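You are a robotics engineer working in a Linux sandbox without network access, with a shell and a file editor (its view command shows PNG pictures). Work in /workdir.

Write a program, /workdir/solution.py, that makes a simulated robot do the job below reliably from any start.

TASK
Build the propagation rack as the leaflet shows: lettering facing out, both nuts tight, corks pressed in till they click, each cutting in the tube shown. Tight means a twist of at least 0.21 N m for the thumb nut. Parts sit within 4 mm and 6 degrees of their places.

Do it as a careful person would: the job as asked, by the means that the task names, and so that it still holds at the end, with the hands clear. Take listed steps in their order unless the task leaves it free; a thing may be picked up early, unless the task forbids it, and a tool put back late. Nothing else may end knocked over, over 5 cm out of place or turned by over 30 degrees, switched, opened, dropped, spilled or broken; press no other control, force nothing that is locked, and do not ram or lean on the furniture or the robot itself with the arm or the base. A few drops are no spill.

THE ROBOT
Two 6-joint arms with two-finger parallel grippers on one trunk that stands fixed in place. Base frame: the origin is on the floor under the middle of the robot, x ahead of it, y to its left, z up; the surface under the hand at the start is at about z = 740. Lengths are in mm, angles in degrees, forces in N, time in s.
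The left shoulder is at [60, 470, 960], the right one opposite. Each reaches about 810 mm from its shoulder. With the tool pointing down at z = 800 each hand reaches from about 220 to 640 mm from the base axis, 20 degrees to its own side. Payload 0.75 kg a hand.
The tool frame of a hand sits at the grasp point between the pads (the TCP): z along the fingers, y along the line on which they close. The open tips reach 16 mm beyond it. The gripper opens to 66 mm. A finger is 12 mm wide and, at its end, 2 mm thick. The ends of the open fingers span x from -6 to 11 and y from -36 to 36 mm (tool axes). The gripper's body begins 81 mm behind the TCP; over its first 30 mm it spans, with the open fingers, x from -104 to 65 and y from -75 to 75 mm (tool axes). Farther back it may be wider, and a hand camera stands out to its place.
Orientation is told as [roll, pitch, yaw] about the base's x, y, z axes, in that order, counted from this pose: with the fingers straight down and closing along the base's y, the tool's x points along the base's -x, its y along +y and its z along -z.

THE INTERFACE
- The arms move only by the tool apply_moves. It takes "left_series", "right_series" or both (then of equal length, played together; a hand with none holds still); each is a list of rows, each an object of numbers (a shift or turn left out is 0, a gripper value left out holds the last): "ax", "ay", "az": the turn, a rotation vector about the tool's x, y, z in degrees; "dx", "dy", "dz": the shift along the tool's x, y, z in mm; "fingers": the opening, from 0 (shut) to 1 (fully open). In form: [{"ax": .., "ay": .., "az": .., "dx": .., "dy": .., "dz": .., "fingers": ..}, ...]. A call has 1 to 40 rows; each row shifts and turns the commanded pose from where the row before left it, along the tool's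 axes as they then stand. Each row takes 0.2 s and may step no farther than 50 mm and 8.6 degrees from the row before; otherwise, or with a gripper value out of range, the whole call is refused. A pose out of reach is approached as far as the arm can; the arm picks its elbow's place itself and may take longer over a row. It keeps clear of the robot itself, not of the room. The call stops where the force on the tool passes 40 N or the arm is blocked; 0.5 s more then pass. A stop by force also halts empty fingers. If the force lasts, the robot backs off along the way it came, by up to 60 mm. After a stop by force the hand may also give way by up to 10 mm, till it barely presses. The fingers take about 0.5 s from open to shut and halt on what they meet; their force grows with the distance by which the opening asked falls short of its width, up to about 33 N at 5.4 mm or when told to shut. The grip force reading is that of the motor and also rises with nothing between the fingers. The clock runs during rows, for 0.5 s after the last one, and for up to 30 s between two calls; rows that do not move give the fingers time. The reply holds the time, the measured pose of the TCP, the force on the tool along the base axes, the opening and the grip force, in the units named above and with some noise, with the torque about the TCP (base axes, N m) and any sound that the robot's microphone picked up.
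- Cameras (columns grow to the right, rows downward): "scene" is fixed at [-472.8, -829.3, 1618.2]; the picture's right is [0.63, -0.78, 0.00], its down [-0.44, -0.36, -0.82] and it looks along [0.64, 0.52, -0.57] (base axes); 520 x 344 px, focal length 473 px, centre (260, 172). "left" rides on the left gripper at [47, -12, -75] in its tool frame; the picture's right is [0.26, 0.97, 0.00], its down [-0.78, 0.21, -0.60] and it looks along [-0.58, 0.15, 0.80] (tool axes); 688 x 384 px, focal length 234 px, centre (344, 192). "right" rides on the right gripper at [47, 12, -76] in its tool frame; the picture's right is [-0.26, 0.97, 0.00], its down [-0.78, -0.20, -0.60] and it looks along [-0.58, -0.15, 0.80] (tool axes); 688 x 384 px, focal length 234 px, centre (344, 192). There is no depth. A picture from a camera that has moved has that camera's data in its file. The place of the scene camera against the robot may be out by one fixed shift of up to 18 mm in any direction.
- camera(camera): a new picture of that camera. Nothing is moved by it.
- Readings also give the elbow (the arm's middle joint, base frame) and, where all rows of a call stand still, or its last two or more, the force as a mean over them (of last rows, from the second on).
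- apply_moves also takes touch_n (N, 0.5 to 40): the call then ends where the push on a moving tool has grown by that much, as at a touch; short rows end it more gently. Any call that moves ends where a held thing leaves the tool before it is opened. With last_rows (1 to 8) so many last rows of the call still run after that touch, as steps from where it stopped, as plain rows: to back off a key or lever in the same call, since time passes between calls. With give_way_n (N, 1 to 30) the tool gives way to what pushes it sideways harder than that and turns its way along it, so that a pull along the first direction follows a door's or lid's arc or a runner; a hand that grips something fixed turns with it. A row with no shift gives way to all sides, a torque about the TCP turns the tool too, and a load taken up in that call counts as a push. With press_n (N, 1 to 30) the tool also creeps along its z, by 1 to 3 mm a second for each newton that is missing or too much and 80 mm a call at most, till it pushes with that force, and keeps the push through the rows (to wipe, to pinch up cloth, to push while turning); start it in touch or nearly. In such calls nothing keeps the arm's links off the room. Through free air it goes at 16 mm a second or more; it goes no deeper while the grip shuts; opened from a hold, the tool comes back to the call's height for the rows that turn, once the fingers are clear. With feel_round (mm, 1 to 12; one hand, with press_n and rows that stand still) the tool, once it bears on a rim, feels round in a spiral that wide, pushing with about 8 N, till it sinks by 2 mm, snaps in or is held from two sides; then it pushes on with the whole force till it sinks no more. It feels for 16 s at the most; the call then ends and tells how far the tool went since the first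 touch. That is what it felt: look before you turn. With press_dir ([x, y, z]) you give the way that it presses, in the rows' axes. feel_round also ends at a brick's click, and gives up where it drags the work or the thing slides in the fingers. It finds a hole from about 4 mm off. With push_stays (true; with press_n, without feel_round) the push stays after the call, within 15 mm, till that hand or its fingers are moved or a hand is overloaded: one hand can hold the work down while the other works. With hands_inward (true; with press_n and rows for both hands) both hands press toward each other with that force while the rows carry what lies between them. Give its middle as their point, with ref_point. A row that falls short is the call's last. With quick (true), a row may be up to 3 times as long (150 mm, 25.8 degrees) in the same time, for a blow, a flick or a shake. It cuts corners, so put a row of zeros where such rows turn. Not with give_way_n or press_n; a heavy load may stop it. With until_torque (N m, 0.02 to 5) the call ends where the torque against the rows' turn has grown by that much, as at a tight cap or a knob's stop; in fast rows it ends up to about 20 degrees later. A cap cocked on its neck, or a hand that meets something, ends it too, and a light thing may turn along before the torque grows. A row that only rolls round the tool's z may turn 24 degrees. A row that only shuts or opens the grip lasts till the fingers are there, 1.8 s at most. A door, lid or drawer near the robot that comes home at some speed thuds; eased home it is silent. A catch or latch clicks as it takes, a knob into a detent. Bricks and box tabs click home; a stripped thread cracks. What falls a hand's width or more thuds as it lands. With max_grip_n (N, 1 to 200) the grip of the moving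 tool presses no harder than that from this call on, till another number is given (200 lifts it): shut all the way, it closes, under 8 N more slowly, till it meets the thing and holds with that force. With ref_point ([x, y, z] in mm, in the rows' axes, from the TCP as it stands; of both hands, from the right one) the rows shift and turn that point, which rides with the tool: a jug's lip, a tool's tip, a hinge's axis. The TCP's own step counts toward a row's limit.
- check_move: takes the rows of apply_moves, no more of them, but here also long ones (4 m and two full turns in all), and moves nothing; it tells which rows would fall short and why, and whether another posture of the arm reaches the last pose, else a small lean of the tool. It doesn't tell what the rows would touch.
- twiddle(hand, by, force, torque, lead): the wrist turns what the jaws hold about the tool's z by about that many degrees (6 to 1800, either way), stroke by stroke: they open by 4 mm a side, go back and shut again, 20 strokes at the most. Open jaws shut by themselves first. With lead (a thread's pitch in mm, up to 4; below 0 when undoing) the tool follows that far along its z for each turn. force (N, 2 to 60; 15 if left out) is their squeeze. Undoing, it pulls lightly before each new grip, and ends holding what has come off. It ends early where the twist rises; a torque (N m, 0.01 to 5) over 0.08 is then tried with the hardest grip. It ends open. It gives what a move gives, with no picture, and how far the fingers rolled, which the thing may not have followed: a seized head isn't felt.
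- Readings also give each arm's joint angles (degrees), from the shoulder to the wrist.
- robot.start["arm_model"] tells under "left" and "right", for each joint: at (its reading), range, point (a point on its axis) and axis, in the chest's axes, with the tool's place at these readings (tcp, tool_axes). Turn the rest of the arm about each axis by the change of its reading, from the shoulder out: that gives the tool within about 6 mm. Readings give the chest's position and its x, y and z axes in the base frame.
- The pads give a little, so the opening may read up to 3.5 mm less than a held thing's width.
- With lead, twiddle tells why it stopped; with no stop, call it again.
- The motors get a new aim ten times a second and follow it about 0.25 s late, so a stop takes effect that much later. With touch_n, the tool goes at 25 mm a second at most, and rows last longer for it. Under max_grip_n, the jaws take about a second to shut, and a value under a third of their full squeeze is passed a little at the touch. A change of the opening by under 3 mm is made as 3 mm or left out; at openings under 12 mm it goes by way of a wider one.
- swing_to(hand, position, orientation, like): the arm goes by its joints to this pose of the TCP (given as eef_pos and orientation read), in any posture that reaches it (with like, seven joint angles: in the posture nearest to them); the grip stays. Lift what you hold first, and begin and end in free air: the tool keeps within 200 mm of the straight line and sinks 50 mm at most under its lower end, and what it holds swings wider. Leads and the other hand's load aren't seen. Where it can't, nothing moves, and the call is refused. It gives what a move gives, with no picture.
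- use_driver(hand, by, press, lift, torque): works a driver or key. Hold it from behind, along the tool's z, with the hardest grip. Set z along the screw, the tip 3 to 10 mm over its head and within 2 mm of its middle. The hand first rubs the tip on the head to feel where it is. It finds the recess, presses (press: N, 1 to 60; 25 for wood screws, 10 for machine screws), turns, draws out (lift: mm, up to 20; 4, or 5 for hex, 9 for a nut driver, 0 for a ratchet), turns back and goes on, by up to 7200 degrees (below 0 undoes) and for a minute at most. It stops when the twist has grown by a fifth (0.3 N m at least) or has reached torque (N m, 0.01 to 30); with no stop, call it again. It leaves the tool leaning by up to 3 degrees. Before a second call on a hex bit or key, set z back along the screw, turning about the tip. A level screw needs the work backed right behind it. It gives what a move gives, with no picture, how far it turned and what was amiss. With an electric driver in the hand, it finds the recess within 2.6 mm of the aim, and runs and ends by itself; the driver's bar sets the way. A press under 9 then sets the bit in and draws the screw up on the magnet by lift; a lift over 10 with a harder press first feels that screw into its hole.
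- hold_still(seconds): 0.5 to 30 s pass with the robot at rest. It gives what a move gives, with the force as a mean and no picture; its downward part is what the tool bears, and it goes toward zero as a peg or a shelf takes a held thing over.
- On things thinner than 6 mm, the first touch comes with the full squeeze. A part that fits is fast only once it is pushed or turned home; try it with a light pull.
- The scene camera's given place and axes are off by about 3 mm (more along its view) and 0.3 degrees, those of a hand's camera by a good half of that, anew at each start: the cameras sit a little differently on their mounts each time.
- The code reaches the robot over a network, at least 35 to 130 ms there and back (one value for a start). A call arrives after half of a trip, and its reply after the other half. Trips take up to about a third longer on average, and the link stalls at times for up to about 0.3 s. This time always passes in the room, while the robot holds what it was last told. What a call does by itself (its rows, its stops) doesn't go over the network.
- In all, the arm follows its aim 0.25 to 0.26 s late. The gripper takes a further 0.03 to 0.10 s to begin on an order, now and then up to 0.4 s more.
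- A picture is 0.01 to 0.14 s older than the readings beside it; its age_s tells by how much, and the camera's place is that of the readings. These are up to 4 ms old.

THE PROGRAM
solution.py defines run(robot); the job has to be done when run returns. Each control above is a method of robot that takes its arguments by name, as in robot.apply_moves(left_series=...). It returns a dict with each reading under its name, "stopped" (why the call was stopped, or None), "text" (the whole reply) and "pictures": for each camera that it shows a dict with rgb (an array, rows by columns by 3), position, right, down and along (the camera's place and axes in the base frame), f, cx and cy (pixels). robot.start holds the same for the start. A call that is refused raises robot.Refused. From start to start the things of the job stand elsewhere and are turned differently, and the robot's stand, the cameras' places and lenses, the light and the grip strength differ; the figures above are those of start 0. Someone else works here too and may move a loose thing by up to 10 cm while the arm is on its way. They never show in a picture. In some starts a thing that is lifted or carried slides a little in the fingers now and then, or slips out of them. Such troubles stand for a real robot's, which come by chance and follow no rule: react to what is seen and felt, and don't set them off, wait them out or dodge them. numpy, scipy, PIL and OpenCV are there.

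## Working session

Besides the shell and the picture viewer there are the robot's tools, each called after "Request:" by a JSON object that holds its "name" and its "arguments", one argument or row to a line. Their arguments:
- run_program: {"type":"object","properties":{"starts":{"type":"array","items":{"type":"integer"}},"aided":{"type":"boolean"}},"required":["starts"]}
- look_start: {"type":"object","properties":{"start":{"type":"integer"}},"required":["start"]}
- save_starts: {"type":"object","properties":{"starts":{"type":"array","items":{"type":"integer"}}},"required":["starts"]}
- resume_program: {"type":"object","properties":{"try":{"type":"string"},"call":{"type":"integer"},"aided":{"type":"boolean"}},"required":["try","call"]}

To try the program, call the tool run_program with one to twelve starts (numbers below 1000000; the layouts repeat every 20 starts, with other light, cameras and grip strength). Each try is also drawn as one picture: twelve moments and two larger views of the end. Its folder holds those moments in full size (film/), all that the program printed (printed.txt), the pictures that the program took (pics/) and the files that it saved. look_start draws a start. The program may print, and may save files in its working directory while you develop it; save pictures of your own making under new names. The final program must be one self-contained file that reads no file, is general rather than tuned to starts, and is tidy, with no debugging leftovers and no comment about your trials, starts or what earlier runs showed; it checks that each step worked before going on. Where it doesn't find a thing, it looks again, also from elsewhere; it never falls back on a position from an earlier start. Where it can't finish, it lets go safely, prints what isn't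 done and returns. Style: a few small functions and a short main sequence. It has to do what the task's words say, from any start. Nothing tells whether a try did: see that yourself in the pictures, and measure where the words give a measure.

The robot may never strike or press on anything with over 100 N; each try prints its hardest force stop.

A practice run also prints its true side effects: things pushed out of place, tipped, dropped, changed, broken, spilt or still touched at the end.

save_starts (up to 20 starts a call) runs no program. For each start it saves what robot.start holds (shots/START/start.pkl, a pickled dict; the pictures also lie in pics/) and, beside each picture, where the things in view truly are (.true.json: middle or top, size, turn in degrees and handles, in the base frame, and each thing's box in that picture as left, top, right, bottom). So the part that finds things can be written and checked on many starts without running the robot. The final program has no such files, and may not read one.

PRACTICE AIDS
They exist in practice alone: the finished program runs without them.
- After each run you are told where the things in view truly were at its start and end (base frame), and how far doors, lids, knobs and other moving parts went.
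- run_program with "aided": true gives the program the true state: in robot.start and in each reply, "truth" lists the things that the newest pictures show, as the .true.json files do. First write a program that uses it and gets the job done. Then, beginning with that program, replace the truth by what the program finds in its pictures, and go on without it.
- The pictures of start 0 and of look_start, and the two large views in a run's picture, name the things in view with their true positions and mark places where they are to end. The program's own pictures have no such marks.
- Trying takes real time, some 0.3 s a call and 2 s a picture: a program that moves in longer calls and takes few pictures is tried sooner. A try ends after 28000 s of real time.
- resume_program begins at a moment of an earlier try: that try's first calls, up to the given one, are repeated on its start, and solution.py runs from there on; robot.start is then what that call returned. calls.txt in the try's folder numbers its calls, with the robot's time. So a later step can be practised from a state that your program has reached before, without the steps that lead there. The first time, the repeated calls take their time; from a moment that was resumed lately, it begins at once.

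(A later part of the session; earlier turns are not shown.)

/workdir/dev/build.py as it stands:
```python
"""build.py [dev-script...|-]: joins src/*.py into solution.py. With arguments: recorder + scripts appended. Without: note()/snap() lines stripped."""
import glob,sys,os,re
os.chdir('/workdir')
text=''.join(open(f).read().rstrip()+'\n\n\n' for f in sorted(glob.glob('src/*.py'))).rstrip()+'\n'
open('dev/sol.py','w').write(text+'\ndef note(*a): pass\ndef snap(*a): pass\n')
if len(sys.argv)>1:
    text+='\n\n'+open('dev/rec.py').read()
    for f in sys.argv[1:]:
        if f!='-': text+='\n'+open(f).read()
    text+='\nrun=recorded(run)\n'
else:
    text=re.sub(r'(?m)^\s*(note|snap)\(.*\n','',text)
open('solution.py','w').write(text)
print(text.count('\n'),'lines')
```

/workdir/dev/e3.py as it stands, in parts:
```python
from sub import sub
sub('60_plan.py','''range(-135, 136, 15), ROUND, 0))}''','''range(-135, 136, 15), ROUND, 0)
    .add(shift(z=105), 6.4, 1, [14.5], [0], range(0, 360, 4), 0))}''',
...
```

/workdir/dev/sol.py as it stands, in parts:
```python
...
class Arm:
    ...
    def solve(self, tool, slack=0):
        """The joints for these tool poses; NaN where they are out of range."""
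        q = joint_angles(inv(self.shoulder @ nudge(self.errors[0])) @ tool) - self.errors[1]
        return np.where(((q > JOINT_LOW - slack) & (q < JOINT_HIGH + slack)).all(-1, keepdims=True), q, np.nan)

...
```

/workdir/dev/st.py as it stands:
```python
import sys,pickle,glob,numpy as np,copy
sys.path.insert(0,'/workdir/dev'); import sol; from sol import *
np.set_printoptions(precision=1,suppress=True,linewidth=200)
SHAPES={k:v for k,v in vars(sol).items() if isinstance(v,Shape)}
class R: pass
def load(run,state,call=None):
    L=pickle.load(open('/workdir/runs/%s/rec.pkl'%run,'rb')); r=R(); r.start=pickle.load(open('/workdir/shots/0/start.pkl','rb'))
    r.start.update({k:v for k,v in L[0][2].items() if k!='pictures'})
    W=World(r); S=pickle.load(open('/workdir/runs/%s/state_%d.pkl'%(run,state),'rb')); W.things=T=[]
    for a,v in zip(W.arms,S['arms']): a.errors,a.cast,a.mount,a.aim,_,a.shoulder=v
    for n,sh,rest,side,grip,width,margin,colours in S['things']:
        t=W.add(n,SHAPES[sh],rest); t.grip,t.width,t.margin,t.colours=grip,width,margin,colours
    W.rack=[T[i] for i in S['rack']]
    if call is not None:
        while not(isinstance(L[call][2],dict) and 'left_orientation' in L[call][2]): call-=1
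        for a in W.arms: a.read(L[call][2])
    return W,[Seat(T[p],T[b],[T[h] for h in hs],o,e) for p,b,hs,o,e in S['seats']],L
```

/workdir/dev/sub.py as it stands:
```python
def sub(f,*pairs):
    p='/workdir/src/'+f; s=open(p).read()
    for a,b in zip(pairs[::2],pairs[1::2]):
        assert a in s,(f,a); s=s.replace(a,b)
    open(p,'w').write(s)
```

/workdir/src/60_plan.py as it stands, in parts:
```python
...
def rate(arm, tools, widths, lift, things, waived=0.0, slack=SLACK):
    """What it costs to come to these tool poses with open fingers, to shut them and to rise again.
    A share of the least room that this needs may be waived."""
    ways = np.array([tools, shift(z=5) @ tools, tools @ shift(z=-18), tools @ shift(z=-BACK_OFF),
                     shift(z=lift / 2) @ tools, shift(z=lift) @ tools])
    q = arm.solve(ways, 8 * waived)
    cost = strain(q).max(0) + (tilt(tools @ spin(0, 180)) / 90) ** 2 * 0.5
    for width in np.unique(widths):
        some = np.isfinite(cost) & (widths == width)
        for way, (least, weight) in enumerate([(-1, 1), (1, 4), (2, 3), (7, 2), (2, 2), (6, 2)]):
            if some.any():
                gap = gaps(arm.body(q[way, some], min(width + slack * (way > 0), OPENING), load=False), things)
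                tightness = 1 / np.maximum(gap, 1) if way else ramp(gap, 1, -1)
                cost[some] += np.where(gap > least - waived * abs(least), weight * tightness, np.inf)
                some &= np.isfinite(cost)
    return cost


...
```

```bash
cd /workdir; cat src/00_head.py src/20_arm.py
```

```text
"""Builds the propagation rack with two arms and their hand cameras.

The arms are first calibrated from a round of pictures.  Every part has a small 3D model that is
fitted to the edges in the pictures: before it is picked, in the hand, and again where it ends.
Lengths are in mm, angles in degrees, and a pose is a 4x4 matrix in the robot's base frame.
"""
import contextlib
import itertools

import cv2
import numpy as np
from numpy.linalg import inv, norm
from scipy import ndimage
from scipy.optimize import linear_sum_assignment
from scipy.spatial import ConvexHull
from scipy.spatial.distance import cdist
from scipy.spatial.transform import Rotation

TABLE = 740.0
X, Z = np.eye(3)[[0, 2]]
RANDOM = np.random.default_rng(0)


class Trouble(Exception):
    """A step did not work."""


class Hopeless(Exception):
    """There is no use in trying again."""


# ---------------------------------------------------------------- poses

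def shift(x=0.0, y=0.0, z=0.0):
    pose = np.eye(4)
    pose[:3, 3] = x, y, z
    return pose


def spin(axis, angle):
    """Turns about axis 0, 1 or 2, one for each angle given."""
    angle = np.radians(angle)
    pose = np.tile(np.eye(4), np.shape(angle) + (1, 1))
    i, j = (axis + 1) % 3, (axis + 2) % 3
    pose[..., i, i] = pose[..., j, j] = np.cos(angle)
    pose[..., j, i], pose[..., i, j] = np.sin(angle), -np.sin(angle)
    return pose


def nudge(step):
    """The pose made of a shift (step[:3]) and a rotation vector (step[3:])."""
    pose = shift(*step[:3])
    pose[:3, :3] = cv2.Rodrigues(np.radians(np.asarray(step[3:], float)))[0]
    return pose


def step_between(a, b):
    """The shift and rotation vector, in the axes of a, that lead from a to b."""
    change = inv(a) @ b
    return np.r_[change[:3, 3], Rotation.from_matrix(change[:3, :3]).as_rotvec(degrees=True)]


def adjoint(pose):
    """The matrix that turns a small step in this frame into the same motion as seen from outside it."""
    turn = pose[:3, :3]
    return np.block([[turn, np.radians(np.cross(pose[:3, 3], turn.T)).T], [0 * turn, turn]])


def put(pose, points):
    """Points given in a frame, as seen from outside it."""
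    return np.asarray(points, float) @ np.swapaxes(pose[..., :3, :3], -1, -2) + (
        pose[:3, 3] if pose.ndim == 2 else pose[..., None, :3, 3])


def unit(vectors):
    return vectors / np.maximum(norm(vectors, axis=-1, keepdims=True), 1e-9)


def frame(origin, z_axis, x_hint=X):
    """The pose at origin with this z axis and its x axis as near to x_hint as can be."""
    z = unit(np.asarray(z_axis, float))
    y = unit(np.cross(z, np.asarray(x_hint) + [1e-4, 2e-4, 3e-4]))
    pose = shift(*origin)
    pose[:3, :3] = np.c_[np.cross(y, z), y, z]
    return pose


def tilt(pose):
    """How far the z axis leans from straight up."""
    return np.degrees(np.arccos(np.clip(pose[..., 2, 2], -1, 1)))


def heading(vector):
    return np.degrees(np.arctan2(vector[..., 1], vector[..., 0]))


def pointing(at, yaw=0.0, lean=0.0, roll=0.0):
    """A tool pose: the fingers point down and lean by `lean` toward the heading `yaw`."""
    return shift(*at) @ spin(2, yaw) @ spin(1, 180 - lean) @ spin(0, roll)


# ---------------------------------------------------------------- the arms

UPPER_ARM, FOREARM, HAND_LENGTH = np.array([59.55, 0, 300]), 300.0, 199.7
JOINT_LOW = np.array([-170, -95, 30, -168, 10, -170])     # the elbow and the wrist stay bent
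JOINT_HIGH = np.array([170, 68, 165, 168, 122, 170])
JOINT_SPARE = np.array([4.5, 2, 7, 6.5, 3.5, 4.5])     # from there to the joints' very ends
UPPER_BALLS = np.vstack([balls((0, 0, 0, 70), (0, 0, 300, 42), 6), [[60, 0, 300, 42]]])
FORE_BALLS = balls((0, 0, 60, 34), (0, 0, 270, 38), 6)
OPENING, CAMERA_PLACE = 66.0, (47.2, -12.5, -75.4)     # the left camera; the right one mirrors it


def link_poses(q):
    """Upper arm, forearm and tool, seen from the shoulder."""
    upper = spin(2, q[..., 0]) @ spin(1, q[..., 1])
    fore = upper @ shift(*UPPER_ARM) @ spin(1, q[..., 2])
    wrist = fore @ shift(z=FOREARM) @ spin(2, q[..., 3]) @ spin(1, q[..., 4])
    return upper, fore, wrist @ shift(z=HAND_LENGTH) @ spin(2, q[..., 5])


def joint_angles(tool):
    """The joints that give this tool pose, seen from the shoulder; NaN if it is too far."""
    wrist = tool[..., :3, 3] - HAND_LENGTH * tool[..., :3, 2]
    upper, crank = norm(UPPER_ARM), np.arctan2(UPPER_ARM[0], UPPER_ARM[2])
    cos = ((wrist ** 2).sum(-1) - upper ** 2 - FOREARM ** 2) / (2 * upper * FOREARM)
    bend = np.arccos(np.where(abs(cos) <= 1, cos, np.nan))
    shoulder = (np.arctan2(norm(wrist[..., :2], axis=-1), wrist[..., 2]) - crank
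                - np.arctan2(FOREARM * np.sin(bend), upper + FOREARM * cos))
    waist, shoulder, elbow = heading(wrist), np.degrees(shoulder), np.degrees(bend + crank)
    rest = spin(1, -shoulder - elbow) @ spin(2, -waist) @ tool
    return np.stack([waist, shoulder, elbow, heading(rest[..., :3, 2]), tilt(rest),
                     heading(rest[..., 2, :2] * [-1, 1])], -1)


def lead(q, way):
    """How far the joints' aims must lead, against gravity and friction, when they turn that way."""
    reach = norm(put(link_poses(q)[1], [0, 0, FOREARM])[:2]) / 600
    fore, roll, bend = np.radians([q[1] + q[2], q[3], q[4]])
    sag = [0, -1.51 * reach, -.47, .6 * np.sin(fore) * np.sin(bend) * np.sin(roll),
           -.31 * (np.cos(fore) * np.sin(bend) + np.sin(fore) * np.cos(bend) * np.cos(roll)), 0]
    return sag + np.tanh(way / 0.25) * [.26, .87 * reach, .32, .08, .08, .2]


class Arm:
    """One arm.  Joint angles are as read; poses are true ones, by the calibration in `errors`."""

    def __init__(self, robot, side):
        self.robot, self.side = robot, side
        self.shoulder = shift(*robot.start["chest position"]) @ shift(*robot.start["arm_model"][side]["point"][1])
        self.errors = np.zeros((3, 6))    # of the shoulder's pose, the joints and the camera's pose
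        self.read(robot.start)
        self.aim = self.read_pose
        picture = robot.start["pictures"][side]
        self.mount = inv(self.read_pose) @ frame(picture["position"], picture["along"], picture["right"])
        self.mount[:3, 3] = np.multiply(CAMERA_PLACE, [1, np.sign(self.shoulder[1, 3]), 1])
        self.other = self.held = None
        self.clicks = 0

    def read(self, reply):
        turn = Rotation.from_euler("xyz", reply[self.side + "_orientation"], degrees=True).as_rotvec(degrees=True)
        self.read_pose = nudge(np.r_[reply[self.side + "_eef_pos"], turn]) @ spin(1, 180)
        self.q, self.posture = joint_angles(inv(self.shoulder) @ self.read_pose), reply[self.side + "_joint angles"]
        self.width, self.squeeze = reply[self.side + "_gripper_width"], reply[self.side + "_gripper_force"]
        self.force = np.array(reply[self.side + "_contact_force"])

    def order(self, control, **options):
        """Calls one of the robot's controls and keeps both arms' readings up to date."""
        reply = getattr(self.robot, control)(**options)
        self.read(reply)
        self.other.read(reply)
        self.clicks += any(sound in str(reply.get("heard")) for sound in ("snap", "click"))
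        return reply

    def links(self, q):
        return [self.shoulder @ nudge(self.errors[0]) @ link for link in link_poses(q + self.errors[1])]

    def tool(self, q=None):
        return self.links(self.q if q is None else q)[2]

    def camera(self, q):
        return self.tool(q) @ self.mount @ nudge(self.errors[2])

    def solve(self, tool, slack=0):
        """The joints for these tool poses; NaN where they are out of range."""
        q = joint_angles(inv(self.shoulder @ nudge(self.errors[0])) @ tool) - self.errors[1]
        return np.where(((q > JOINT_LOW - slack) & (q < JOINT_HIGH + slack)).all(-1, keepdims=True), q, np.nan)

    def reach(self, tool):
        q = self.solve(tool, 8)
        if np.isnan(q).any():
            raise Trouble("the %s arm cannot reach there" % self.side)
        return q

    def body(self, q, width=None, load=True):
        """The spheres that stand for the arm and what it holds."""
        upper, fore, tool = self.links(q)
        parts = [(upper, UPPER_BALLS), (fore, FORE_BALLS), (tool, hand_balls(self.width if width is None else width))]
        if self.held and load:
            parts.append((tool @ self.held.grip, self.held.shape.balls()))
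        return np.concatenate([carried(pose, spheres) for pose, spheres in parts], -2)

    def rows_along(self, path):
        """The rows that lead the aim through these postures; a step that is too long for one row is split."""
        rows = []
        for goal in self.shoulder @ link_poses(np.array(path))[2]:
            whole = step_between(self.aim, goal)
            for parts in range(int(max(norm(whole[:3]) / 49, norm(whole[3:]) / 8.5)) + 1, 0, -1):
                step = step_between(self.aim, goal) / parts
                rows.append(dict(zip(("dx", "dy", "dz", "ax", "ay", "az"), step.tolist())))
                self.aim = self.aim @ nudge(step)
        return rows

    def ease_to(self, aim):
        start = joint_angles(inv(self.shoulder) @ self.aim)
        self.move(self.rows_along(np.linspace(start, aim, int(abs(aim - start).max() * 1.3) + 4)[1:]) + [{}])

    def send(self, rows, **options):
        """Plays the rows; gives the last reply.  A row that falls short counts as a stop."""
        for first in range(0, len(rows), 40):
            reply = self.order("apply_moves", **{self.side + "_series": rows[first:first + 40]}, **options)
            reply["stopped"] = reply["stopped"] or next((reply[key] for key in reply if "out of reach" in key), None)
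            if reply["stopped"]:
                self.aim = self.read_pose
                break
        return reply

    def move(self, rows):
        reply = self.send(rows)
        if reply["stopped"]:
            raise Trouble("the %s arm was stopped: %s" % (self.side, reply["stopped"]))
        return reply

    def settle(self, goal):
        """Makes a small move with an aim that is given outright, since rows let the aim drift."""
        aim = goal + lead(goal, goal - self.q)
        pose = self.shoulder @ link_poses(aim)[2]
        angles = Rotation.from_matrix((pose @ spin(1, 180))[:3, :3]).as_euler("xyz", degrees=True)
        try:
            reply = self.order("swing_to", hand=self.side, position=pose[:3, 3].tolist(), orientation=angles.tolist(),
                               like=list(self.posture))
        except self.robot.Refused:
            return self.ease_to(aim)
        self.aim = self.read_pose if reply["stopped"] else pose

    def travel(self, *goals, pace=1.0):
        """Goes straight by the joints from goal to goal, starting and ending gently."""
        rows = []
        for before, goal in zip((self.q,) + goals, goals):
            start, end = joint_angles(inv(self.shoulder) @ self.aim), goal + lead(goal, goal - before)
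            for count in itertools.count(2):
                share = np.linspace(0, 1, count + 1)
                path = start + np.outer((share + (1 - np.cos(np.pi * share)) / 2) / 2, end - start)
                poses = link_poses(path)[2]
                steps = inv(poses[:-1]) @ poses[1:]
                turns = Rotation.from_matrix(steps[:, :3, :3]).magnitude()
                if norm(steps[:, :3, 3], axis=1).max() < 48 * pace and np.degrees(turns.max()) < 8.3 * pace:
                    break
            rows += self.rows_along(path[1:]) + [{}]
        self.move(rows + [{}])

    def glide(self, goal, stride=6.0):
        """Moves the tool along a straight line, as far as the arm can follow it."""
        step = step_between(self.tool(), goal)
        count = int(max(norm(step[:3]) / stride, norm(step[3:]) / 4)) + 1
        tools = self.tool() @ np.array([nudge(step * share) for share in np.linspace(0, 1, count + 1)[1:]])
        path = self.solve(tools, JOINT_SPARE)
        path = path[np.logical_and.accumulate(np.isfinite(path[:, 0]))]
        if len(path):
            aims = [q + lead(q, (q - before) * count) for before, q in zip([self.q, *path], path)]
            self.move(self.rows_along(aims) + [{}])

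    def open_to(self, width):
        self.send([{"fingers": min(width / OPENING, 1.0)}, {}])

    def shut(self, force):
        self.send([{"fingers": 0.0}, {}, {}], max_grip_n=force)


class Approach:
    """Brings a tool to its goal along a line, step by step.  The large joints never turn back, since
    their friction would throw the tool aside: the wrist brings a point of the tool back to the line."""

    def __init__(self, arm, goal, line, point=(0, 0, 0), breadth=15.0):
        self.arm, self.goal, self.line, self.point, self.breadth = arm, goal, line, point, breadth
        self.fix = np.zeros(6)      # a step about the wrist that makes up for what has been seen to go amiss
        arm.settle(arm.reach(shift(*-self.left() * line) @ goal))
        note("    settled", self.left(), step_between(shift(*-self.left() * line) @ goal, arm.tool()))

    def left(self):
        return (put(self.goal, self.point) - put(self.arm.tool(), self.point)) @ self.line

    def aim_for(self, tool, source):
        """The joints' aims that bring the tool to this pose, coming along the line from near the source."""
        wrist = shift(*put(tool, [0, 0, -HAND_LENGTH]))
        fix = wrist @ nudge(self.fix) @ inv(wrist)
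        q, back = self.arm.reach(fix @ tool), step_between(fix @ tool, shift(*-12 * self.line) @ fix @ source)
        return q + lead(q, 10 * (q - self.arm.reach(fix @ tool @ nudge(back / 10))))

    def step(self, left, gain=0.5, in_touch=False, wander=0.0):
        """Goes to this distance from the goal and learns from where the tool ends."""
        arm, line, tool = self.arm, self.line, shift(*-left * self.line) @ self.goal
        arm.ease_to(self.aim_for(tool, tool))
        miss = put(arm.tool(), self.point) - put(tool, self.point)
        twist = np.radians(tool[:3, :3] @ step_between(tool, arm.tool())[3:]) @ line
        across, lever = np.eye(3) - np.outer(line, line), tool[:3, :3] @ np.add(self.point, [0, 0, HAND_LENGTH])
        effect = np.vstack([across @ np.cross(np.eye(3), lever).T, self.breadth * line, 30 * across])
        wanted = np.r_[RANDOM.normal(0, wander, 4) - np.r_[across @ miss, self.breadth * twist], 0, 0, 0]
        turn = np.linalg.lstsq(effect, wanted, rcond=None)[0]
        sunk = (np.cross(turn, lever) + miss * (not in_touch)) @ line
        self.fix += gain * np.r_[-sunk * line, np.degrees(turn)]
        note("    stop", left, miss, np.degrees(twist))

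    def push(self, force, until=lambda: False):
        """Leans on what the tool touches, harder and harder up to this force, and eases off again."""
        arm, start = self.arm, self.left()
        touch = self.aim_for(*[shift(*-start * self.line) @ self.goal] * 2)
        for depth in np.arange(4, 4 * force, 3.5):
            self.step(start - depth, 0.6, True)
            note("   push", depth, arm.force, self.left())
            if until() or -arm.force @ self.line > force or norm(arm.force) > 36 or self.left() < start - 8:
                break
        arm.ease_to(touch)

    def through(self, *stops, force=np.inf):
        """Goes from stop to stop, unless something is in the way or resists so hard; tells whether it got there."""
        pushes = []
        for left in stops:
            self.step(left)
            pushes.append(-self.arm.force @ self.line)
            if self.left() > left + 8 or pushes[-1] > min(pushes) + force:
                return False
        return True
```

```bash
cd /workdir; cat src/80_build.py src/85_nuts.py src/86_corks.py src/90_main.py
```

```text
# ---------------------------------------------------------------- putting the parts in their places

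ABOVE = 20     # a part is lined up this far above its hole


class Seat:
    """The place of a part: its hosts, its offset on the first of them, and how far above that it enters holes."""

    def __init__(self, part, base, hosts, offset, entries):
        self.part, self.base, self.hosts, self.offset, self.entries = part, base, hosts, offset, entries
        self.clicks = self.doubts = self.failures = 0

    def goal(self):
        if self.part.shape is RAIL:
            a, b = [put(upright.pose, [0, 0, 60]) for upright in self.hosts]
            return frame((a + b) / 2, Z, b - a)
        return frame(put(self.hosts[0].pose, self.offset), Z, self.base.pose[:3, 0])

    def plays(self, rack, loose=1.0):
        """What may have moved since it was last seen: the rack as a whole, and a host on it."""
        rail = [part for part in rack if part.shape is RAIL]
        return [(rack, rack[0].pose, [1.5, 1.5, 1, .15, .15, .5])] + [
            ([host], host.pose, loose * np.array([.5, .5, .3, .4, .4, .5 * (host.shape is UPRIGHT) + .1]))
            for host in rail + self.hosts if host is not rack[0]]

    def miss(self):
        """How the part's pose differs from the goal."""
        steps = [step_between(goal, self.part.pose) for goal in self.goal() @ GRIPS[self.part.shape].turns]
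        return min(steps, key=lambda step: abs(step[5]))

    def filled(self):
        """Whether the part is in its place; a nut moves down its stud, and a cutting leans in its tube."""
        limits = {NUT: (6, 6, 10, 10, 10, 180), CUTTING: (18, 18, 8, 11, 11, 40), TUBE: (4, 4, 4, 5, 5, 180),
                  STOPPER: (4, 4, 4, 8, 8, 180)}.get(self.part.shape, (3.5, 3.5, 3.5, 5, 5, 5))
        return self.part.pose is not None and (abs(self.miss()) < limits).all()


def see_on_rack(world, seat, arm, shots, fast=False):
    """Corrects the poses of the rack and of a part on it; a part that is fast to the rack need not show itself."""
    part, loose = seat.part, 0.3 if fast else 1
    own = ((part.pose @ shift(z=118), [.7, .7, 1, 2.5, 2.5, 3]) if part.shape is CUTTING
           else (part.pose, [.5 * loose, .5 * loose, .7, .5 * loose, .5 * loose, .5]))
    matches = fit_together(world, arm, seat.plays(world.rack, loose) + [([part], *own)], shots)
    part.pose = by_band(world, part, part.pose, shots)
    note("  on rack", part.name, seat.miss())
    if (max(matches) if fast else matches[-1]) < 0 or not seat.filled():
        snap("amiss_" + part.name, shots, world.but(), part.points().mean(0), 60)
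        raise Lost(part)


def swept(part, goal, height):
    """The spheres that the arm fills while it lowers the part from this height, lets go and backs off."""
    tool = goal @ inv(part.grip)
    way = np.array([shift(z=height) @ tool, shift(z=height / 2) @ tool, tool, tool @ shift(z=-BACK_OFF)])
    return np.vstack(part.arm.body(part.arm.reach(way), OPENING))


def line_up(world, seat):
    """Holds the part over its place and measures both with both cameras; gives the goal."""
    part, arm, height = seat.part, seat.part.arm, seat.entries[0] + ABOVE
    goal, cost = goal_for_hold(world, part, seat.goal(), height)
    if cost == np.inf:
        raise Trouble("this grip does not bring the %s to its place" % part.name)
    turn, tip = inv(seat.goal()) @ goal, part.shape.skin[:, 2].min()
    go(world, arm, shift(z=height) @ goal @ inv(part.grip))
    shots, path = [Shot(arm)], swept(part, goal, height)
    for _ in range(2):
        for x in STUDS if part.shape is RAIL else (0, 0):
            points = put(goal, np.vstack([ring(10, tip + height + up, 6, x) for up in (-ABOVE, 5)]))
            shots += view(world, arm.other, points, [shot.eye for shot in shots], path)
        matches = see_in_hand(world, part, shots, seat.plays(world.rack))
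        if evidence(world, part, shots[1:]) > (CLEARLY if part.shape is CUTTING else 0):
            break
    if max(matches[:-1]) < CLEARLY / 2 - 0.08 * seat.doubts:
        seat.doubts += 1
        raise Lost(world.rack[0])
    if part.shape is CUTTING and tilt(pose := by_leaf(part.pose, shots, 15, 0.25)) > 90:
        part.pose = pose
        raise Trouble("the %s is upside down" % part.name)
    snap("up_" + part.name, shots, world.but(), points.mean(0), 40)
    goal = seat.goal() @ turn
    cost = rate(arm, np.array([goal @ inv(part.grip)]), np.array([part.width]), height, world.but(part), 0.9)
    if cost == np.inf or ball_gaps(swept(part, goal, height), arm.other.body(arm.other.q)) < BERTH - 6:
        raise Trouble("the %s sits askew in the fingers" % part.name)
    return goal


def grope(way, depth, patience):
    """Goes down to this distance from the goal with a light touch, feeling about where the part catches."""
    lowest, stalls = way.left(), 0
    while lowest > depth and stalls < (patience if lowest > 2.5 else 2):
        way.step(lowest - 4 - stalls / 2, 0.5 if stalls else 0.25, True, 0.2 * stalls)
        lowest, stalls = (way.left(), 0) if way.left() < lowest - 1.2 else (lowest, stalls + 1)
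    note("  worked", way.left(), stalls)
    return way.left()


def has_entered(world, seat):
    """Whether the pictures show the tip of a long part in its hole: it may have swung aside in the fingers."""
    part = seat.part
    shots = [Shot(part.arm), Shot(part.arm.other)]
    matches = see_in_hand(world, part, shots, seat.plays(world.rack))
    snap("in_" + part.name, shots, world.but(), part.pose[:3, 3], 45)
    note("  entered", seat.miss(), matches[-1])
    return matches[-1] > -0.05 and norm(seat.miss()[:2]) < 8


def insert(world, seat, goal):
    """Lowers the part into its holes."""
    part = seat.part
    tip, breadth = put(part.grip, [0, 0, part.shape.skin[:, 2].min()]), max(np.ptp(part.shape.skin[:, 0]) / 2, 15)
    way = Approach(part.arm, goal @ inv(part.grip), -Z, tip, breadth)
    for entry in seat.entries:
        if not way.through(*np.arange(way.left() - 12, entry + 26, -12), *np.add(entry, [19, 13, 8, 5, 2.5])):
            raise Trouble("something is in the way of the %s" % part.name)
        if entry > 30 and not (grope(way, entry - 11, 14) < entry - 9 and has_entered(world, seat)):
            raise Trouble("the %s misses its hole" % part.name)
    if part.shape is NUT:
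        start_thread(world, way, part)
    elif grope(way, -1, 14) > (10 if part.shape is TUBE else min(entry - 4, 4.5)):     # a tube slides home by itself
        raise Trouble("the %s does not go down" % part.name)


def install(world, seat):
    """Fetches the part, puts it in its place and looks whether it stays there."""
    part, height = seat.part, seat.entries[0] + ABOVE
    fetch(world, part, seat.goal(), height, regrip=seat.failures % 5 == 4)
    arm, seat.clicks = part.arm, world.clicks()
    goal = line_up(world, seat)
    try:
        insert(world, seat, goal)
    except Trouble:
        snap("stuck_" + part.name, [Shot(arm.other), Shot(arm)], world.but(), put(goal, [0, 0, seat.entries[0]]), 45)
        arm.glide(shift(z=height - (part.pose - goal)[2, 3]) @ arm.tool(), 5)
        raise
    world.rack.append(part)
    let_go(part, seat.goal() @ spin(2, heading(inv(seat.goal())[:3, :3] @ part.pose[:3, 0])))
    shots = [Shot(arm.other), Shot(arm)]
    see_on_rack(world, seat, arm, shots)
    snap("seated_" + part.name, shots, world.but(), put(part.pose, [0, 0, part.shape.skin[:, 2].min() + seat.entries[0]]), 45)
# ---------------------------------------------------------------- tightening a nut

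PITCH, ARC_STEP, LEAST_BEND = 1.0, 4, 42     # a straighter elbow cannot hold its height well enough
TIGHT = 0.27     # N m of twist on top of what a freely running nut takes


def arcs(world, arm, nut, tool):
    """The stretches of a clockwise way round the nut, begun at this tool pose, that the arm can follow."""
    axis = frame(nut.pose[:3, 3], Z)
    tools = axis @ spin(2, -np.arange(0, 720, ARC_STEP)) @ inv(axis) @ tool
    q = arm.solve(tools, -4) + 0 * arm.solve(shift(z=ABOVE) @ tools)
    good = (q[:, 2] > LEAST_BEND) & (abs(np.diff(q[:, 5], prepend=q[0, 5])) < 30)
    if good.any():
        good[good] = gaps(arm.body(q[good], 44, load=False), world.but(nut)) > 2
    return [tools[stretch] for stretch in ndimage.find_objects(ndimage.label(good)[0])]


def best_arc(world, arms, nut):
    """The arm and its longest stroke for which the hand leans least."""
    head, found = frame(put(nut.pose, [0, 0, 11.5]), Z), []
    for lean in (0, 12, -12, 20, -20, 28, -28, 36, -36):
        tool = head @ spin(1, 180 - lean) @ shift(-1, 0, -11)
        found += [(arm, tools) for arm in arms for tools in arcs(world, arm, nut, tool)]
        best = max(found, key=lambda way: len(way[1]) - 3 * np.nanmean(strain(way[0].solve(way[1]))), default=None)
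        if best and len(best[1]) * ARC_STEP > 110 - abs(lean):
            return best
    raise Trouble("there is no room to turn the nut")


def turn_along(way, tools, start, end):
    """Follows a part of the arc, bearing down so that the loose upright stays in its socket; gives the twist."""
    arm, down = way.arm, shift(z=-4 - tilt(tools[0] @ spin(0, 180)) / 4)
    stops = np.linspace(start, end, int(np.ceil((end - start) / 1.5)) + 1).round().astype(int)[1:]
    path = [way.aim_for(down @ tools[i], down @ tools[max(i - 5, 0)]) for i in stops]
    reply = arm.move(arm.rows_along(path) + [{}])
    twist = np.dot(reply[arm.side + "_torque"], arm.read_pose[:3, 2]) / arm.tool()[2, 2]
    note("    turn", end, twist, arm.width, arm.tool()[:3, 3] - tools[end][:3, 3])
    return twist


def start_thread(world, way, nut):
    """Sets the nut on the tip of its stud and gives it a first turn."""
    if not -2.5 < grope(way, 0.3, 4) < 2.5:
        raise Trouble("the nut misses its stud")
    with contextlib.suppress(Trouble):     # it stays there: once turned, it would lift the upright with it
        park(world, nut.arm.other)
        for tools in arcs(world, nut.arm, nut, way.goal)[:1]:
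            if np.allclose(tools[0], way.goal):
                turn_along(way, tools, 0, min(len(tools) - 1, 40))


def stroke(way, tools, twists, free):
    """Turns the nut along the arc, the more gently the more it resists; tells whether it is tight."""
    at = 0
    while at < len(tools) - 1 and way.arm.width > 27.3:
        rises = np.array(twists[-5:] or [0]) - np.median(twists[:12] or [0])
        if rises[-2:].mean() > TIGHT or rises.min() > TIGHT - 0.07:
            return True
        count = 20 if free else 1 if rises[-1] > 0.09 else 4
        start, at = at, min(at + count, len(tools) - 1)
        twists.append(turn_along(way, tools, start, at))
    return False


def tighten(world, seat):
    nut, twists = seat.part, []
    arm = best_arc(world, world.arms, nut)[0]
    park(world, arm.other)
    arm.open_to(30 + SLACK)
    for _ in range(50):
        tools, expected = best_arc(world, [arm], nut)[1], nut.pose[:3, 3]
        go(world, arm, shift(z=ABOVE) @ tools[0])
        see_on_rack(world, seat, arm, [Shot(arm)], True)
        tools = shift(*nut.pose[:3, 3] - expected) @ tools
        height = put(inv(seat.hosts[0].pose), nut.pose[:3, 3])[2] - 72
        way = Approach(arm, tools[0], -Z, (0, 0, 11))
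        way.through(12, 6, 2, 0)
        arm.shut(200)
        note("stroke", len(tools) * ARC_STEP, "lean", tilt(tools[0] @ spin(0, 180)), "height", height, arm.width)
        if not 26 < arm.width < 32:
            back_off(arm, 30)
            raise Lost(nut)
        tight = stroke(way, tools, twists, height > 3.2 * PITCH)
        arm.open_to(30 + SLACK)
        arm.glide(shift(z=ABOVE) @ arm.tool())
        nut.pose = shift(z=-PITCH * len(tools) * ARC_STEP / 360 * (height > 0)) @ nut.pose
        if tight:
            return
    raise Trouble("the nut does not get tight")
# ---------------------------------------------------------------- pressing a cork home

TIPS_APART = 19


def press_home(world, seat):
    """Presses on the cork's head with both fingertips till it clicks."""
    cork = seat.part
    tips = np.array([spin(2, yaw) @ spin(1, 180 - lean) @ shift(-6 if lean else -2, 0, -17)
                     for yaw in ROUND for lean in (0, 10, 20, 30, 40)])
    tools = shift(*put(cork.pose, [0, 0, 12])) @ tips
    widths, leans = np.full(len(tips), TIPS_APART - SLACK), tilt(tips @ spin(0, 180))
    costs = [rate(arm, tools, widths, ABOVE, world.but(cork)) + leans / 15 for arm in world.arms]
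    side, best = np.unravel_index(np.argmin(costs), np.shape(costs))
    arm = world.arms[side]
    park(world, arm.other)
    go(world, arm, shift(z=30) @ tools[best])
    arm.open_to(OPENING)
    see_on_rack(world, seat, arm, [Shot(arm)])
    arm.open_to(TIPS_APART)
    tool = shift(*put(cork.pose, [0, 0, 12])) @ tips[best]
    way = Approach(arm, tool, -Z, (2, 0, 17))
    if way.through(18, 11, 6, 3, 0):
        way.push(35, lambda: world.clicks() > seat.clicks)
    arm.glide(shift(z=30) @ tool)
    if world.clicks() == seat.clicks:
        raise Trouble("the cork does not click")
# ---------------------------------------------------------------- the job

PARTS = [("base", BASE, 1), ("parts tray", PARTS_TRAY, 1), ("plant tray", PLANT_TRAY, 1), ("name plate", PLATE, 1),
         ("upright", UPRIGHT, 2), ("rail", RAIL, 1), ("thumb nut", NUT, 2), ("tube", TUBE, 4), ("cork", STOPPER, 4),
         *[(name, CUTTING, 1) for name in LEAVES]]


def survey(world):
    """Calibrates the arms and finds every thing."""
    shots = look_round(world)
    world.add("leaflet", LEAFLET, leaflet_pose(calibrate(world.arms, shots)))
    for name, shape, count in PARTS:
        for _ in range(count):
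            world.add(name, shape)
    world.rack = world.of(BASE)
    found = find_missing(world, shots)
    level(world, shots)
    find_all(world, found)
    note("FOUND", "".join("\n   %s %s %.0f %.2f" % (t.name, t.points().mean(0).round(), tilt(t.pose), t.margin) for t in world.things[2:]))


def steps_of_leaflet(world):
    """All seats, in the leaflet's order.  Within a step, the arm that brings the parts begins at its far end."""
    base, plate, rail = world.of(BASE) + world.of(PLATE) + world.of(RAIL)
    way = -1 if base.pose[1, 0] > 0 else 1      # through the base's holes from the robot's left to its right
    uprights, nuts, tubes, corks = [sorted(world.of(shape), key=lambda part: -part.pose[1, 3])
                                    for shape in (UPRIGHT, NUT, TUBE, STOPPER)]
    return ([Seat(plate, base, [base], (0, -36, -16), [16])]
            + [Seat(upright, base, [base], (x, 12, 0), [15]) for upright, x in zip(uprights, STUDS[::way])][::-1]
            + [Seat(rail, base, uprights, None, [22])]
            + [Seat(nut, base, [upright], (0, 0, 78), [4]) for nut, upright in zip(nuts, uprights)]
            + [Seat(tube, base, [base], (x, 12, -15), [87, 15]) for tube, x in zip(tubes, SOCKETS[::way])]
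            + [Seat(cork, base, [tube], (0, 0, 111), [10.3]) for cork, tube in zip(corks, tubes)][::-1]
            + [Seat(cutting, base, [cork], (0, 0, -106), [118, 7])
               for cutting, cork in zip(world.of(CUTTING)[::way], corks)])


def next_seat(world, to_do):
    """Within a step the order is free: a part that is hard to get at waits till the others have made room."""
    step, costs = [seat for seat in to_do if seat.part.shape is to_do[0].part.shape], []
    for seat in step:
        costs.append(cost_to_take(world, seat.part, seat.part.pose))
        if costs[-1] < 4:
            break
    return step[np.argmin(costs)]


def get_clear(world):
    """After trouble: notes what has fallen from a hand, and draws both hands back from whatever they are near."""
    fallen = []
    for arm in world.arms:
        thing = arm.held
        if thing and not holding(arm, thing.width):
            thing.rest, thing.arm, arm.held = shift(z=TABLE - thing.points()[:, 2].min()) @ thing.pose, None, None
            fallen.append(thing)
        arm.settle(arm.q)
        if (room_for(arm, arm.q, world.but(*fallen)) < [15 if arm.held else 4, 4 - BERTH]).any():
            if not arm.held:
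                arm.open_to(arm.width + SLACK / 2)
            arm.glide((shift(z=30) @ arm.tool() if arm.held else arm.tool() @ shift(z=-30)), 4)
    return fallen


def recover(world, seat, trouble):
    """Finds again what was moved or dropped."""
    for thing in {*get_clear(world), trouble.thing if isinstance(trouble, Lost) else seat.part}:
        if thing.pose is not None and not thing.arm:
            look_closer(world, thing)
    find_all(world, [])
    if seat.part in world.rack:
        world.rack.remove(seat.part)
    if not seat.part.arm and seat.filled():
        world.rack.append(seat.part)


def build(world, seat):
    if seat.part not in world.rack:
        install(world, seat)
    if seat.part.shape is NUT:
        tighten(world, seat)
    if seat.part.shape is STOPPER and world.clicks() == seat.clicks:
        press_home(world, seat)


def work_through(world, to_do):
    """Fills the seats one by one; after trouble it looks what has happened and tries again."""
    seat, trouble = to_do[0], None
    while to_do:
        try:
            if trouble:
                recover(world, seat, trouble)
            if not (trouble and (seat.part.arm or seat.part in world.rack)):
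                seat = next_seat(world, to_do)
            note("STEP", seat.part.name, keep(world, to_do)) if not trouble else note("AGAIN", seat.part.name)
            build(world, seat)
            to_do.remove(seat)
            trouble = None
        except (Trouble, world.robot.Refused, LookupError, ValueError) as error:
            trouble, seat.failures = error, seat.failures + 1
            note("TROUBLE", seat.part.name, trouble, "" if isinstance(error, Trouble) else traceback.format_exc())
            if seat.failures == 19:
                raise


def clear_hands(world):
    """Lays down what a hand still holds and parks both arms."""
    get_clear(world)
    for arm in world.arms:
        if arm.held:
            lay_aside(world, arm.held)
    for arm in world.arms:
        park(world, arm)


def run(robot):
    world, to_do = World(robot), None
    try:
        survey(world)
        to_do = steps_of_leaflet(world)
        work_through(world, to_do)
    except Exception as trouble:
        note(traceback.format_exc())
        left = ", ".join(seat.part.name for seat in to_do) if to_do else "all steps"
        print("Stopped, as %s. Not done: %s." % (trouble, left))
    try:
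        clear_hands(world)
    except Exception as trouble:
        note(traceback.format_exc())
        print("The hands are not clear: %s." % trouble)
```

```bash
cd /workdir/dev; export OMP_NUM_THREADS=1 OPENBLAS_NUM_THREADS=1; PYTHONPATH=.:$PYTHONPATH python3 - <<'E'
from sub import sub
sub('60_plan.py', "q = arm.solve(ways, 8 * waived)", "q = arm.solve(ways, min(8 * waived, 6.5))")
E
cd /workdir; python3 dev/build.py -; cd dev; head -30 dry.py
```

```text
2329 lines
"""dry.py SEED0 SEED1 [p_move p_slip]: kinematic dry runs with mock perception."""
from st import *
import time,traceback,re,os
STATES={}
for f in sorted(glob.glob('/workdir/runs/04[014]_start*/state_1.pkl')+glob.glob('/workdir/runs/039_start*/state_1.pkl')+glob.glob('/workdir/runs/036_start*/state_1.pkl')):
    run=f.split('/')[-2]; STATES.setdefault(int(run.split('start')[1])%20,[]).append(run)
def gaps(spheres,things):
    c,r=np.ascontiguousarray(spheres[...,:3].reshape(-1,3).T),spheres[...,3].ravel(); gap=np.minimum(c[2]-TABLE-r,30); lo,hi=(c-r).min(1)-30,(c+r).max(1)+30
    for t in things:
        if not t.arm:
            sh=t.shape
            if not hasattr(sh,'mid'): sh.mid=(sh.skin.min(0)+sh.skin.max(0))/2; sh.half=np.ptp(sh.skin,axis=0)/2
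            P=t.pose; m=P[:3,:3]@sh.mid+P[:3,3]; h=abs(P[:3,:3])@sh.half
            if (m+h<lo).any() or (m-h>hi).any(): continue
            l=P[:3,:3].T@(c-P[:3,3:]); b=(abs(l-sh.mid[:,None])-sh.half[:,None]).max(0); near=np.flatnonzero(b-r<gap)
            if len(near): gap[near]=np.minimum(gap[near],np.maximum(distances(sh.solids,l[:,near].T).min(1),b[near])-r[near])
    return gap.reshape(spheres.shape[:-1]).min(-1)
def ball_gaps(some,others):
    c=some[...,:3].reshape(-1,3); d=others[:,:3].astype('f4')@(-2*c.T.astype('f4')); d+=(others[:,:3]**2).sum(1)[:,None].astype('f4'); d+=(c**2).sum(1).astype('f4')
    np.sqrt(np.maximum(d,0,out=d),out=d); d-=others[:,3:].astype('f4'); return (d.min(0).reshape(some.shape[:-1])-some[...,3]).min(-1)
sol.gaps,sol.ball_gaps=gaps,ball_gaps
sol.lead=lambda q,way:np.zeros(6)
LOW,HIGH=np.array([-175,-104,2,-175,-105,-175]),np.array([175,70,178,175,126,175])
class Refused(Exception): pass
def stack(): return '<'.join(f.name for f in traceback.extract_stack()[::-1] if 'sol.py' in f.filename and f.name not in('order','send','move','build','run','install','step','ease_to','through'))[:60]
def local(name):
    f=sys._getframe()
    while f:
        if name in f.f_locals and 'sol.py' in f.f_code.co_filename: return f.f_locals[name]
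        f=f.f_back
```

```bash
cd /workdir/dev; export OMP_NUM_THREADS=1 OPENBLAS_NUM_THREADS=1; sed -n 30,200p dry.py; cat t_fail.py
```

```text
        f=f.f_back
class Mock:
    Refused=Refused
    def __init__(s,W):
        s.W=W; s.pose={a.side:a.read_pose.copy() for a in W.arms}; s.width={'left':66.,'right':66.}; s.sq={'left':0,'right':0}; s.heard=None; s.calls=0
    def reply(s,**k):
        r=dict(stopped=None,heard=s.heard,**k); s.heard=None; s.calls+=1
        for side,p in s.pose.items():
            r.update({side+'_eef_pos':p[:3,3],side+'_orientation':Rotation.from_matrix((p@spin(1,180))[:3,:3]).as_euler('xyz',degrees=True),side+'_joint angles':[0]*7,
              side+'_gripper_width':s.width[side],side+'_gripper_force':s.sq[side],side+'_contact_force':[0,0,0],side+'_torque':[0,0,0]})
        return r
    def hold_still(s,seconds): return s.reply()
    def swing_to(s,hand,position,orientation,like):
        p=shift(*position); p[:3,:3]=Rotation.from_euler('xyz',orientation,degrees=True).as_matrix(); p=p@spin(1,180)
        d=norm(p[:3,3]-s.pose[hand][:3,3])
        if d>25: warn('swing %.0f'%d)
        s.check(s.W.arms[hand=='right'],[p]); s.pose[hand]=p; return s.reply()
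    def check(s,arm,poses):
        q=joint_angles(inv(arm.shoulder)@np.array(poses))
        if not((q>LOW)&(q<HIGH)).all(): warn('limit'); return 'limit'
        if abs(np.diff(np.vstack([arm.q,q]),axis=0)).max()>60: warn('jump')
        body=arm.body(q,s.width[arm.side],load=False); o=arm.other
        g=ball_gaps(body,o.body(o.q,load=False)).min()
        if g<14 and not re.match('.*take',stack()) : warn('arms %.0f'%g)
        elif g<5: warn('hands %.0f'%g)
        me=local('thing') or local('part') or local('nut') or local('cork') or local('cutting')
        for t in s.W.but() if gaps(body,s.W.but()).min()<-2.5 else ():
            if t.arm: continue
            g=gaps(body,[t]).min()
            if g<(-2.5 if t is not me else -4.5) and not('push' in stack() or 'turn_along' in stack() or local('part') and local('part').shape is NUT and 'let_go' in stack() or 'tighten' in stack() and 'go<' not in stack()): warn('hand-%s %.0f'%(t.name,g)); break
        if arm.held and 'travel' in stack():
            g=gaps(carried(arm.tool(q)@arm.held.grip,arm.held.shape.balls()),s.W.but()).min()
            if g<0: warn('load %.0f'%g)
            m=put(arm.tool(q)@arm.held.grip,arm.held.shape.skin.mean(0)[None])[:,0]
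            if m[:,0].min()<front_of(s.W)-45 and arm.held.name not in EDGE: EDGE.append(arm.held.name); warn('edge %.0f'%(m[:,0].min()-front_of(s.W)))
    def apply_moves(s,left_series=None,right_series=None,**k):
        side='left' if left_series else 'right'; arm=s.W.arms[side=='right']; poses=[]; p=s.pose[side]
        for row in left_series or right_series:
            st=np.array([row.get(x,0) for x in('dx','dy','dz','ax','ay','az')])
            if not np.isfinite(st).all() or norm(st[:3])>50 or norm(st[3:])>8.6: warn('refused'); raise Refused('row')
            p=p@nudge(st); poses.append(p)
            if 'fingers' in row:
                s.width[side],s.sq[side]=row['fingers']*66,0
                if row['fingers']==0:
                    h=local('hold'); s.width[side],s.sq[side]=(h.width if h else 30)-1,10
        bad=s.check(arm,poses)
        if bad: return s.reply(**{'out of reach':bad})
        s.pose[side]=p; return s.reply()
class MShot:
    def __init__(s,arm): s.arm=arm; s.eye=arm.camera(arm.q)[:3,3]
sol.Shot=MShot
def warn(x):
    x='%s@%s'%(x,stack()); key=re.sub(r' -?\d+','',x)
    if key not in SEEN: SEEN.add(key); OUT.append(x)
def jog(t,sp): t.pose=t.pose@nudge(G.normal(0,1,6)*sp)
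LYING=[]
def rests(shape):
    return {NUT:[shift(),spin(0,180),spin(0,65)],STOPPER:[shift(),spin(0,180),spin(0,115)],UPRIGHT:[spin(1,90),spin(0,90),spin(1,90)],PLATE:[spin(0,90),spin(0,-90)],RAIL:[shift()],
            CUTTING:[spin(0,90)@spin(2,a) for a in(0,75,105,-75)],TUBE:[]}[shape]
def scatter(W,t,centre,reach,keep=False):
    R=[spin(2,0)@shift(*-t.pose[:3,3])@t.pose] if keep else rests(t.shape)
    for _ in range(200 if R else 0):
        p=spin(2,G.uniform(-25,25) if keep or t.shape is RAIL else G.uniform(0,360))@R[G.integers(len(R))]
        if t.shape is RAIL and not keep: p=p@spin(2,90)
        pts=put(p,t.shape.skin); p=shift(*(centre[:2]+G.uniform(-reach,reach,2)*.7-pts.mean(0)[:2]),-pts[:,2].min())@p
        for z in(TABLE,TABLE+9):
            pp=shift(z=z+.3)@p; b=carried(pp,t.shape.balls()); o=W.but(t)
            if gaps(b,o)>=0 and gaps(carried(shift(z=8)@pp,t.shape.balls()),o)>6 and b[:,0].min()>(152 if t.shape is RAIL else front_of(W)-30) and b[:,0].max()<680:
                if z==TABLE or any(distances(x.shape.solids,put(inv(x.pose),pts.mean(0)*[1,1,0]+pp[:3,3]*[1,1,0]-p[:3,3]*[1,1,0]*0+[0,0,z-2])[None]).min()<0 for x in o if x.shape in LIES_FLAT) or gaps(carried(shift(z=-3)@pp,t.shape.balls()),o)<0 : return pp
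def confirm(world,t,shots):
    if not t.arm and t not in MOVED and G.random()<PM and t.shape is not TUBE:
        MOVED.append(t); p=scatter(world,t,t.points().mean(0),100,t.shape in(NUT,STOPPER,RAIL))
        if p is not None: t.pose=p; OUT.append('(moved %s)'%t.name); raise Lost(t)
    if not t.arm: t.pose=shift(*G.normal(0,1,2))@t.pose
sol.confirm=confirm
def see_in_hand(world,t,shots,plays=()):
    check_hold(t)
    if getattr(t,'seen',None) is not t.grip:
        pads=t.arm.tool()@shift(2,0,8); big=G.random()<PS*2
        t.pose=pads@nudge(G.normal(0,1,6)*[1.2,.5,1.2,.3,10 if big else 1.5,.3])@inv(pads)@t.pose; t.seen=t.grip
        if big: OUT.append('(slid %s)'%t.name)
    return [1]*(len(plays)+1)
def by_leaf(pose,shots,reach,bias=0):
    if G.random()<PS*2: OUT.append('(upside down)'); return flipped(pose,85)
    return pose
def roll_of(t,shots):
    if G.random()<PM*2: OUT.append('(rolled)'); return G.uniform(-45,45)
    return 0
sol.by_leaf,sol.roll_of=by_leaf,roll_of
sol.see_in_hand=see_in_hand; sol.evidence=lambda *a:1; sol.has_entered=lambda *a:True
def see_on_rack(world,seat,arm,shots,fast=False):
    if not fast: seat.part.pose=seat.goal()@spin(2,heading(inv(seat.goal())[:3,:3]@seat.part.pose[:3,0]))
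    if seat.part.shape is CUTTING: seat.part.pose=seat.part.pose@shift(z=118)@spin(0,-G.uniform(2,6))@spin(1,G.normal(0,3))@spin(2,G.normal(0,8))@shift(z=-118)
sol.see_on_rack=see_on_rack; sol.look_closer=lambda *a:None; sol.find_all=lambda *a:None
def grope(way,depth,patience): way.step(max(depth-1,0)); return max(depth-1,0)
sol.grope=grope
def stroke(way,tools,twists,free):
    twists.append(turn_along(way,tools,0,len(tools)-1)); return len(twists)>1
sol.stroke=stroke
def push(self,force,until): self.arm.clicks+=1
Approach.push=push
real_go=sol.go
def go(world,arm,tool,may_ask=True):
    real_go(world,arm,tool,may_ask); t=arm.held
    if t and t.shape is not TUBE and t not in SLIPPED and G.random()<PS:
        p=scatter(world,t,t.points().mean(0)*[1,1,1]+[-40,0,0],110)
        if p is not None:
            SLIPPED.append(t); t.arm=arm.held=None; t.rest=p; world.robot.sq[arm.side]=0; OUT.append('(slip %s %s)'%(t.name,t.points().mean(0).round())); raise Lost(t)
sol.go=go
def note(*a):
    if a[0]=='TROUBLE' and not isinstance(a[2],Lost): OUT.append('!%s: %s [%s] %s'%(a[1],a[2],'<'.join(f.name for f in traceback.extract_tb(a[2].__traceback__)[::-1][1:5]),a[3]))
    if VERB: print(*a)
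sol.keep=lambda *a:''; sol.note=note; sol.traceback=traceback; VERB=os.environ.get('V')
def dry(seed):
    global G,OUT,SEEN,MOVED,SLIPPED,EDGE,W
    G=np.random.default_rng(seed); sol.RANDOM=np.random.default_rng(seed); OUT,SEEN,MOVED,SLIPPED,EDGE=[],set(),[],[],[]
    runs=STATES[sorted(STATES)[seed%len(STATES)]]; run=runs[G.integers(len(runs))]
    W,todo,L=load(run,1,0); W.things[0].pose=shift(4,0,2); t0=time.process_time()
    for a,sg in zip(W.arms,(1,-1)): a.q=a.solve(pointing((280,sg*430,1070))); a.aim=a.read_pose=a.shoulder@link_poses(a.q)[2]; a.width=66
    W.robot=M=Mock(W)
    for a in W.arms: a.robot=M
    ok='ok'
    try:
        work_through(W,todo)
        clear_hands(W)
    except Exception as e:
        seat=max(todo,key=lambda s:s.failures) if todo else Seat(W.things[-1],W.rack[0],[W.rack[0]],(0,0,0),[0])
        ok='FAIL %s (%s)'%(e,seat.part.name); name={v:k for k,v in SHAPES.items()}; I=W.things.index; os.makedirs('/tmp/fails',exist_ok=True)
        pickle.dump(dict(run=run,things=[(t.name,name[t.shape],t.pose,t.arm and t.arm.side,t.grip,t.width) for t in W.things],rack=[I(t) for t in W.rack],part=I(seat.part),goal=seat.goal(),lift=seat.entries[0]+ABOVE,q=[a.q for a in W.arms]),open('/tmp/fails/%d.pkl'%seed,'wb'))
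    out=[]
    for x in OUT:
        if out and out[-1][0]==x: out[-1][1]+=1
        else: out.append([x,1])
    print(seed,run,'%.0fs'%(time.process_time()-t0),ok,'|','; '.join(x+(' x%d'%n if n>1 else '') for x,n in out),flush=True)
if __name__=='__main__':
    PM,PS=map(float,(sys.argv[3:]+[0,0])[:2])
    for seed in range(int(sys.argv[1]),int(sys.argv[2])): dry(seed)
"""t_fail.py SEED...: draws the dry runs' failures from above."""
from st import *
def fail(seed):
    F=pickle.load(open('/tmp/fails/%s.pkl'%seed,'rb')); W,todo,L=load(F['run'],1,0); W.things=[]
    for a,q in zip(W.arms,F['q']): a.q=q
    for n,sh,pose,side,grip,width in F['things']:
        t=W.add(n,SHAPES[sh],pose); t.width=width
        if side: t.arm=W.arms[side=='right']; t.arm.held=t; t.grip=grip
    W.rack=[W.things[i] for i in F['rack']]
    return W,W.things[F['part']],F['goal'],F['lift']
if __name__=='__main__':
    ims=[]
    for seed in sys.argv[1:]:
        W,t,goal,lift=fail(seed); im=np.full((420,800,3),255,'u1')
        for o in sorted(W.but(),key=lambda o:o is t):
            p=put(o.pose,o.shape.skin); u=np.int32(np.c_[400-p[:,1]*.75,(660-p[:,0])*.75]); cv2.polylines(im,[cv2.convexHull(u)],True,(0,0,255) if o is t else (90,90,90))
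        cv2.putText(im,seed,(5,20),0,.6,(0,0,0)); ims.append(im)
        print(seed,t.name,t.points().mean(0),tilt(t.pose).round(),t.arm and t.arm.side,'take',sum(map(bool,holds_at_rest(W,t))) if not t.arm else '-','goal',sum(map(bool,holds_at(W,t,goal,lift))))
    ims+=[ims[0]*0]*(len(ims)%2); cv2.imwrite('/workdir/v/a.png',np.vstack([np.hstack(ims[i:i+2]) for i in range(0,len(ims),2)]))
```

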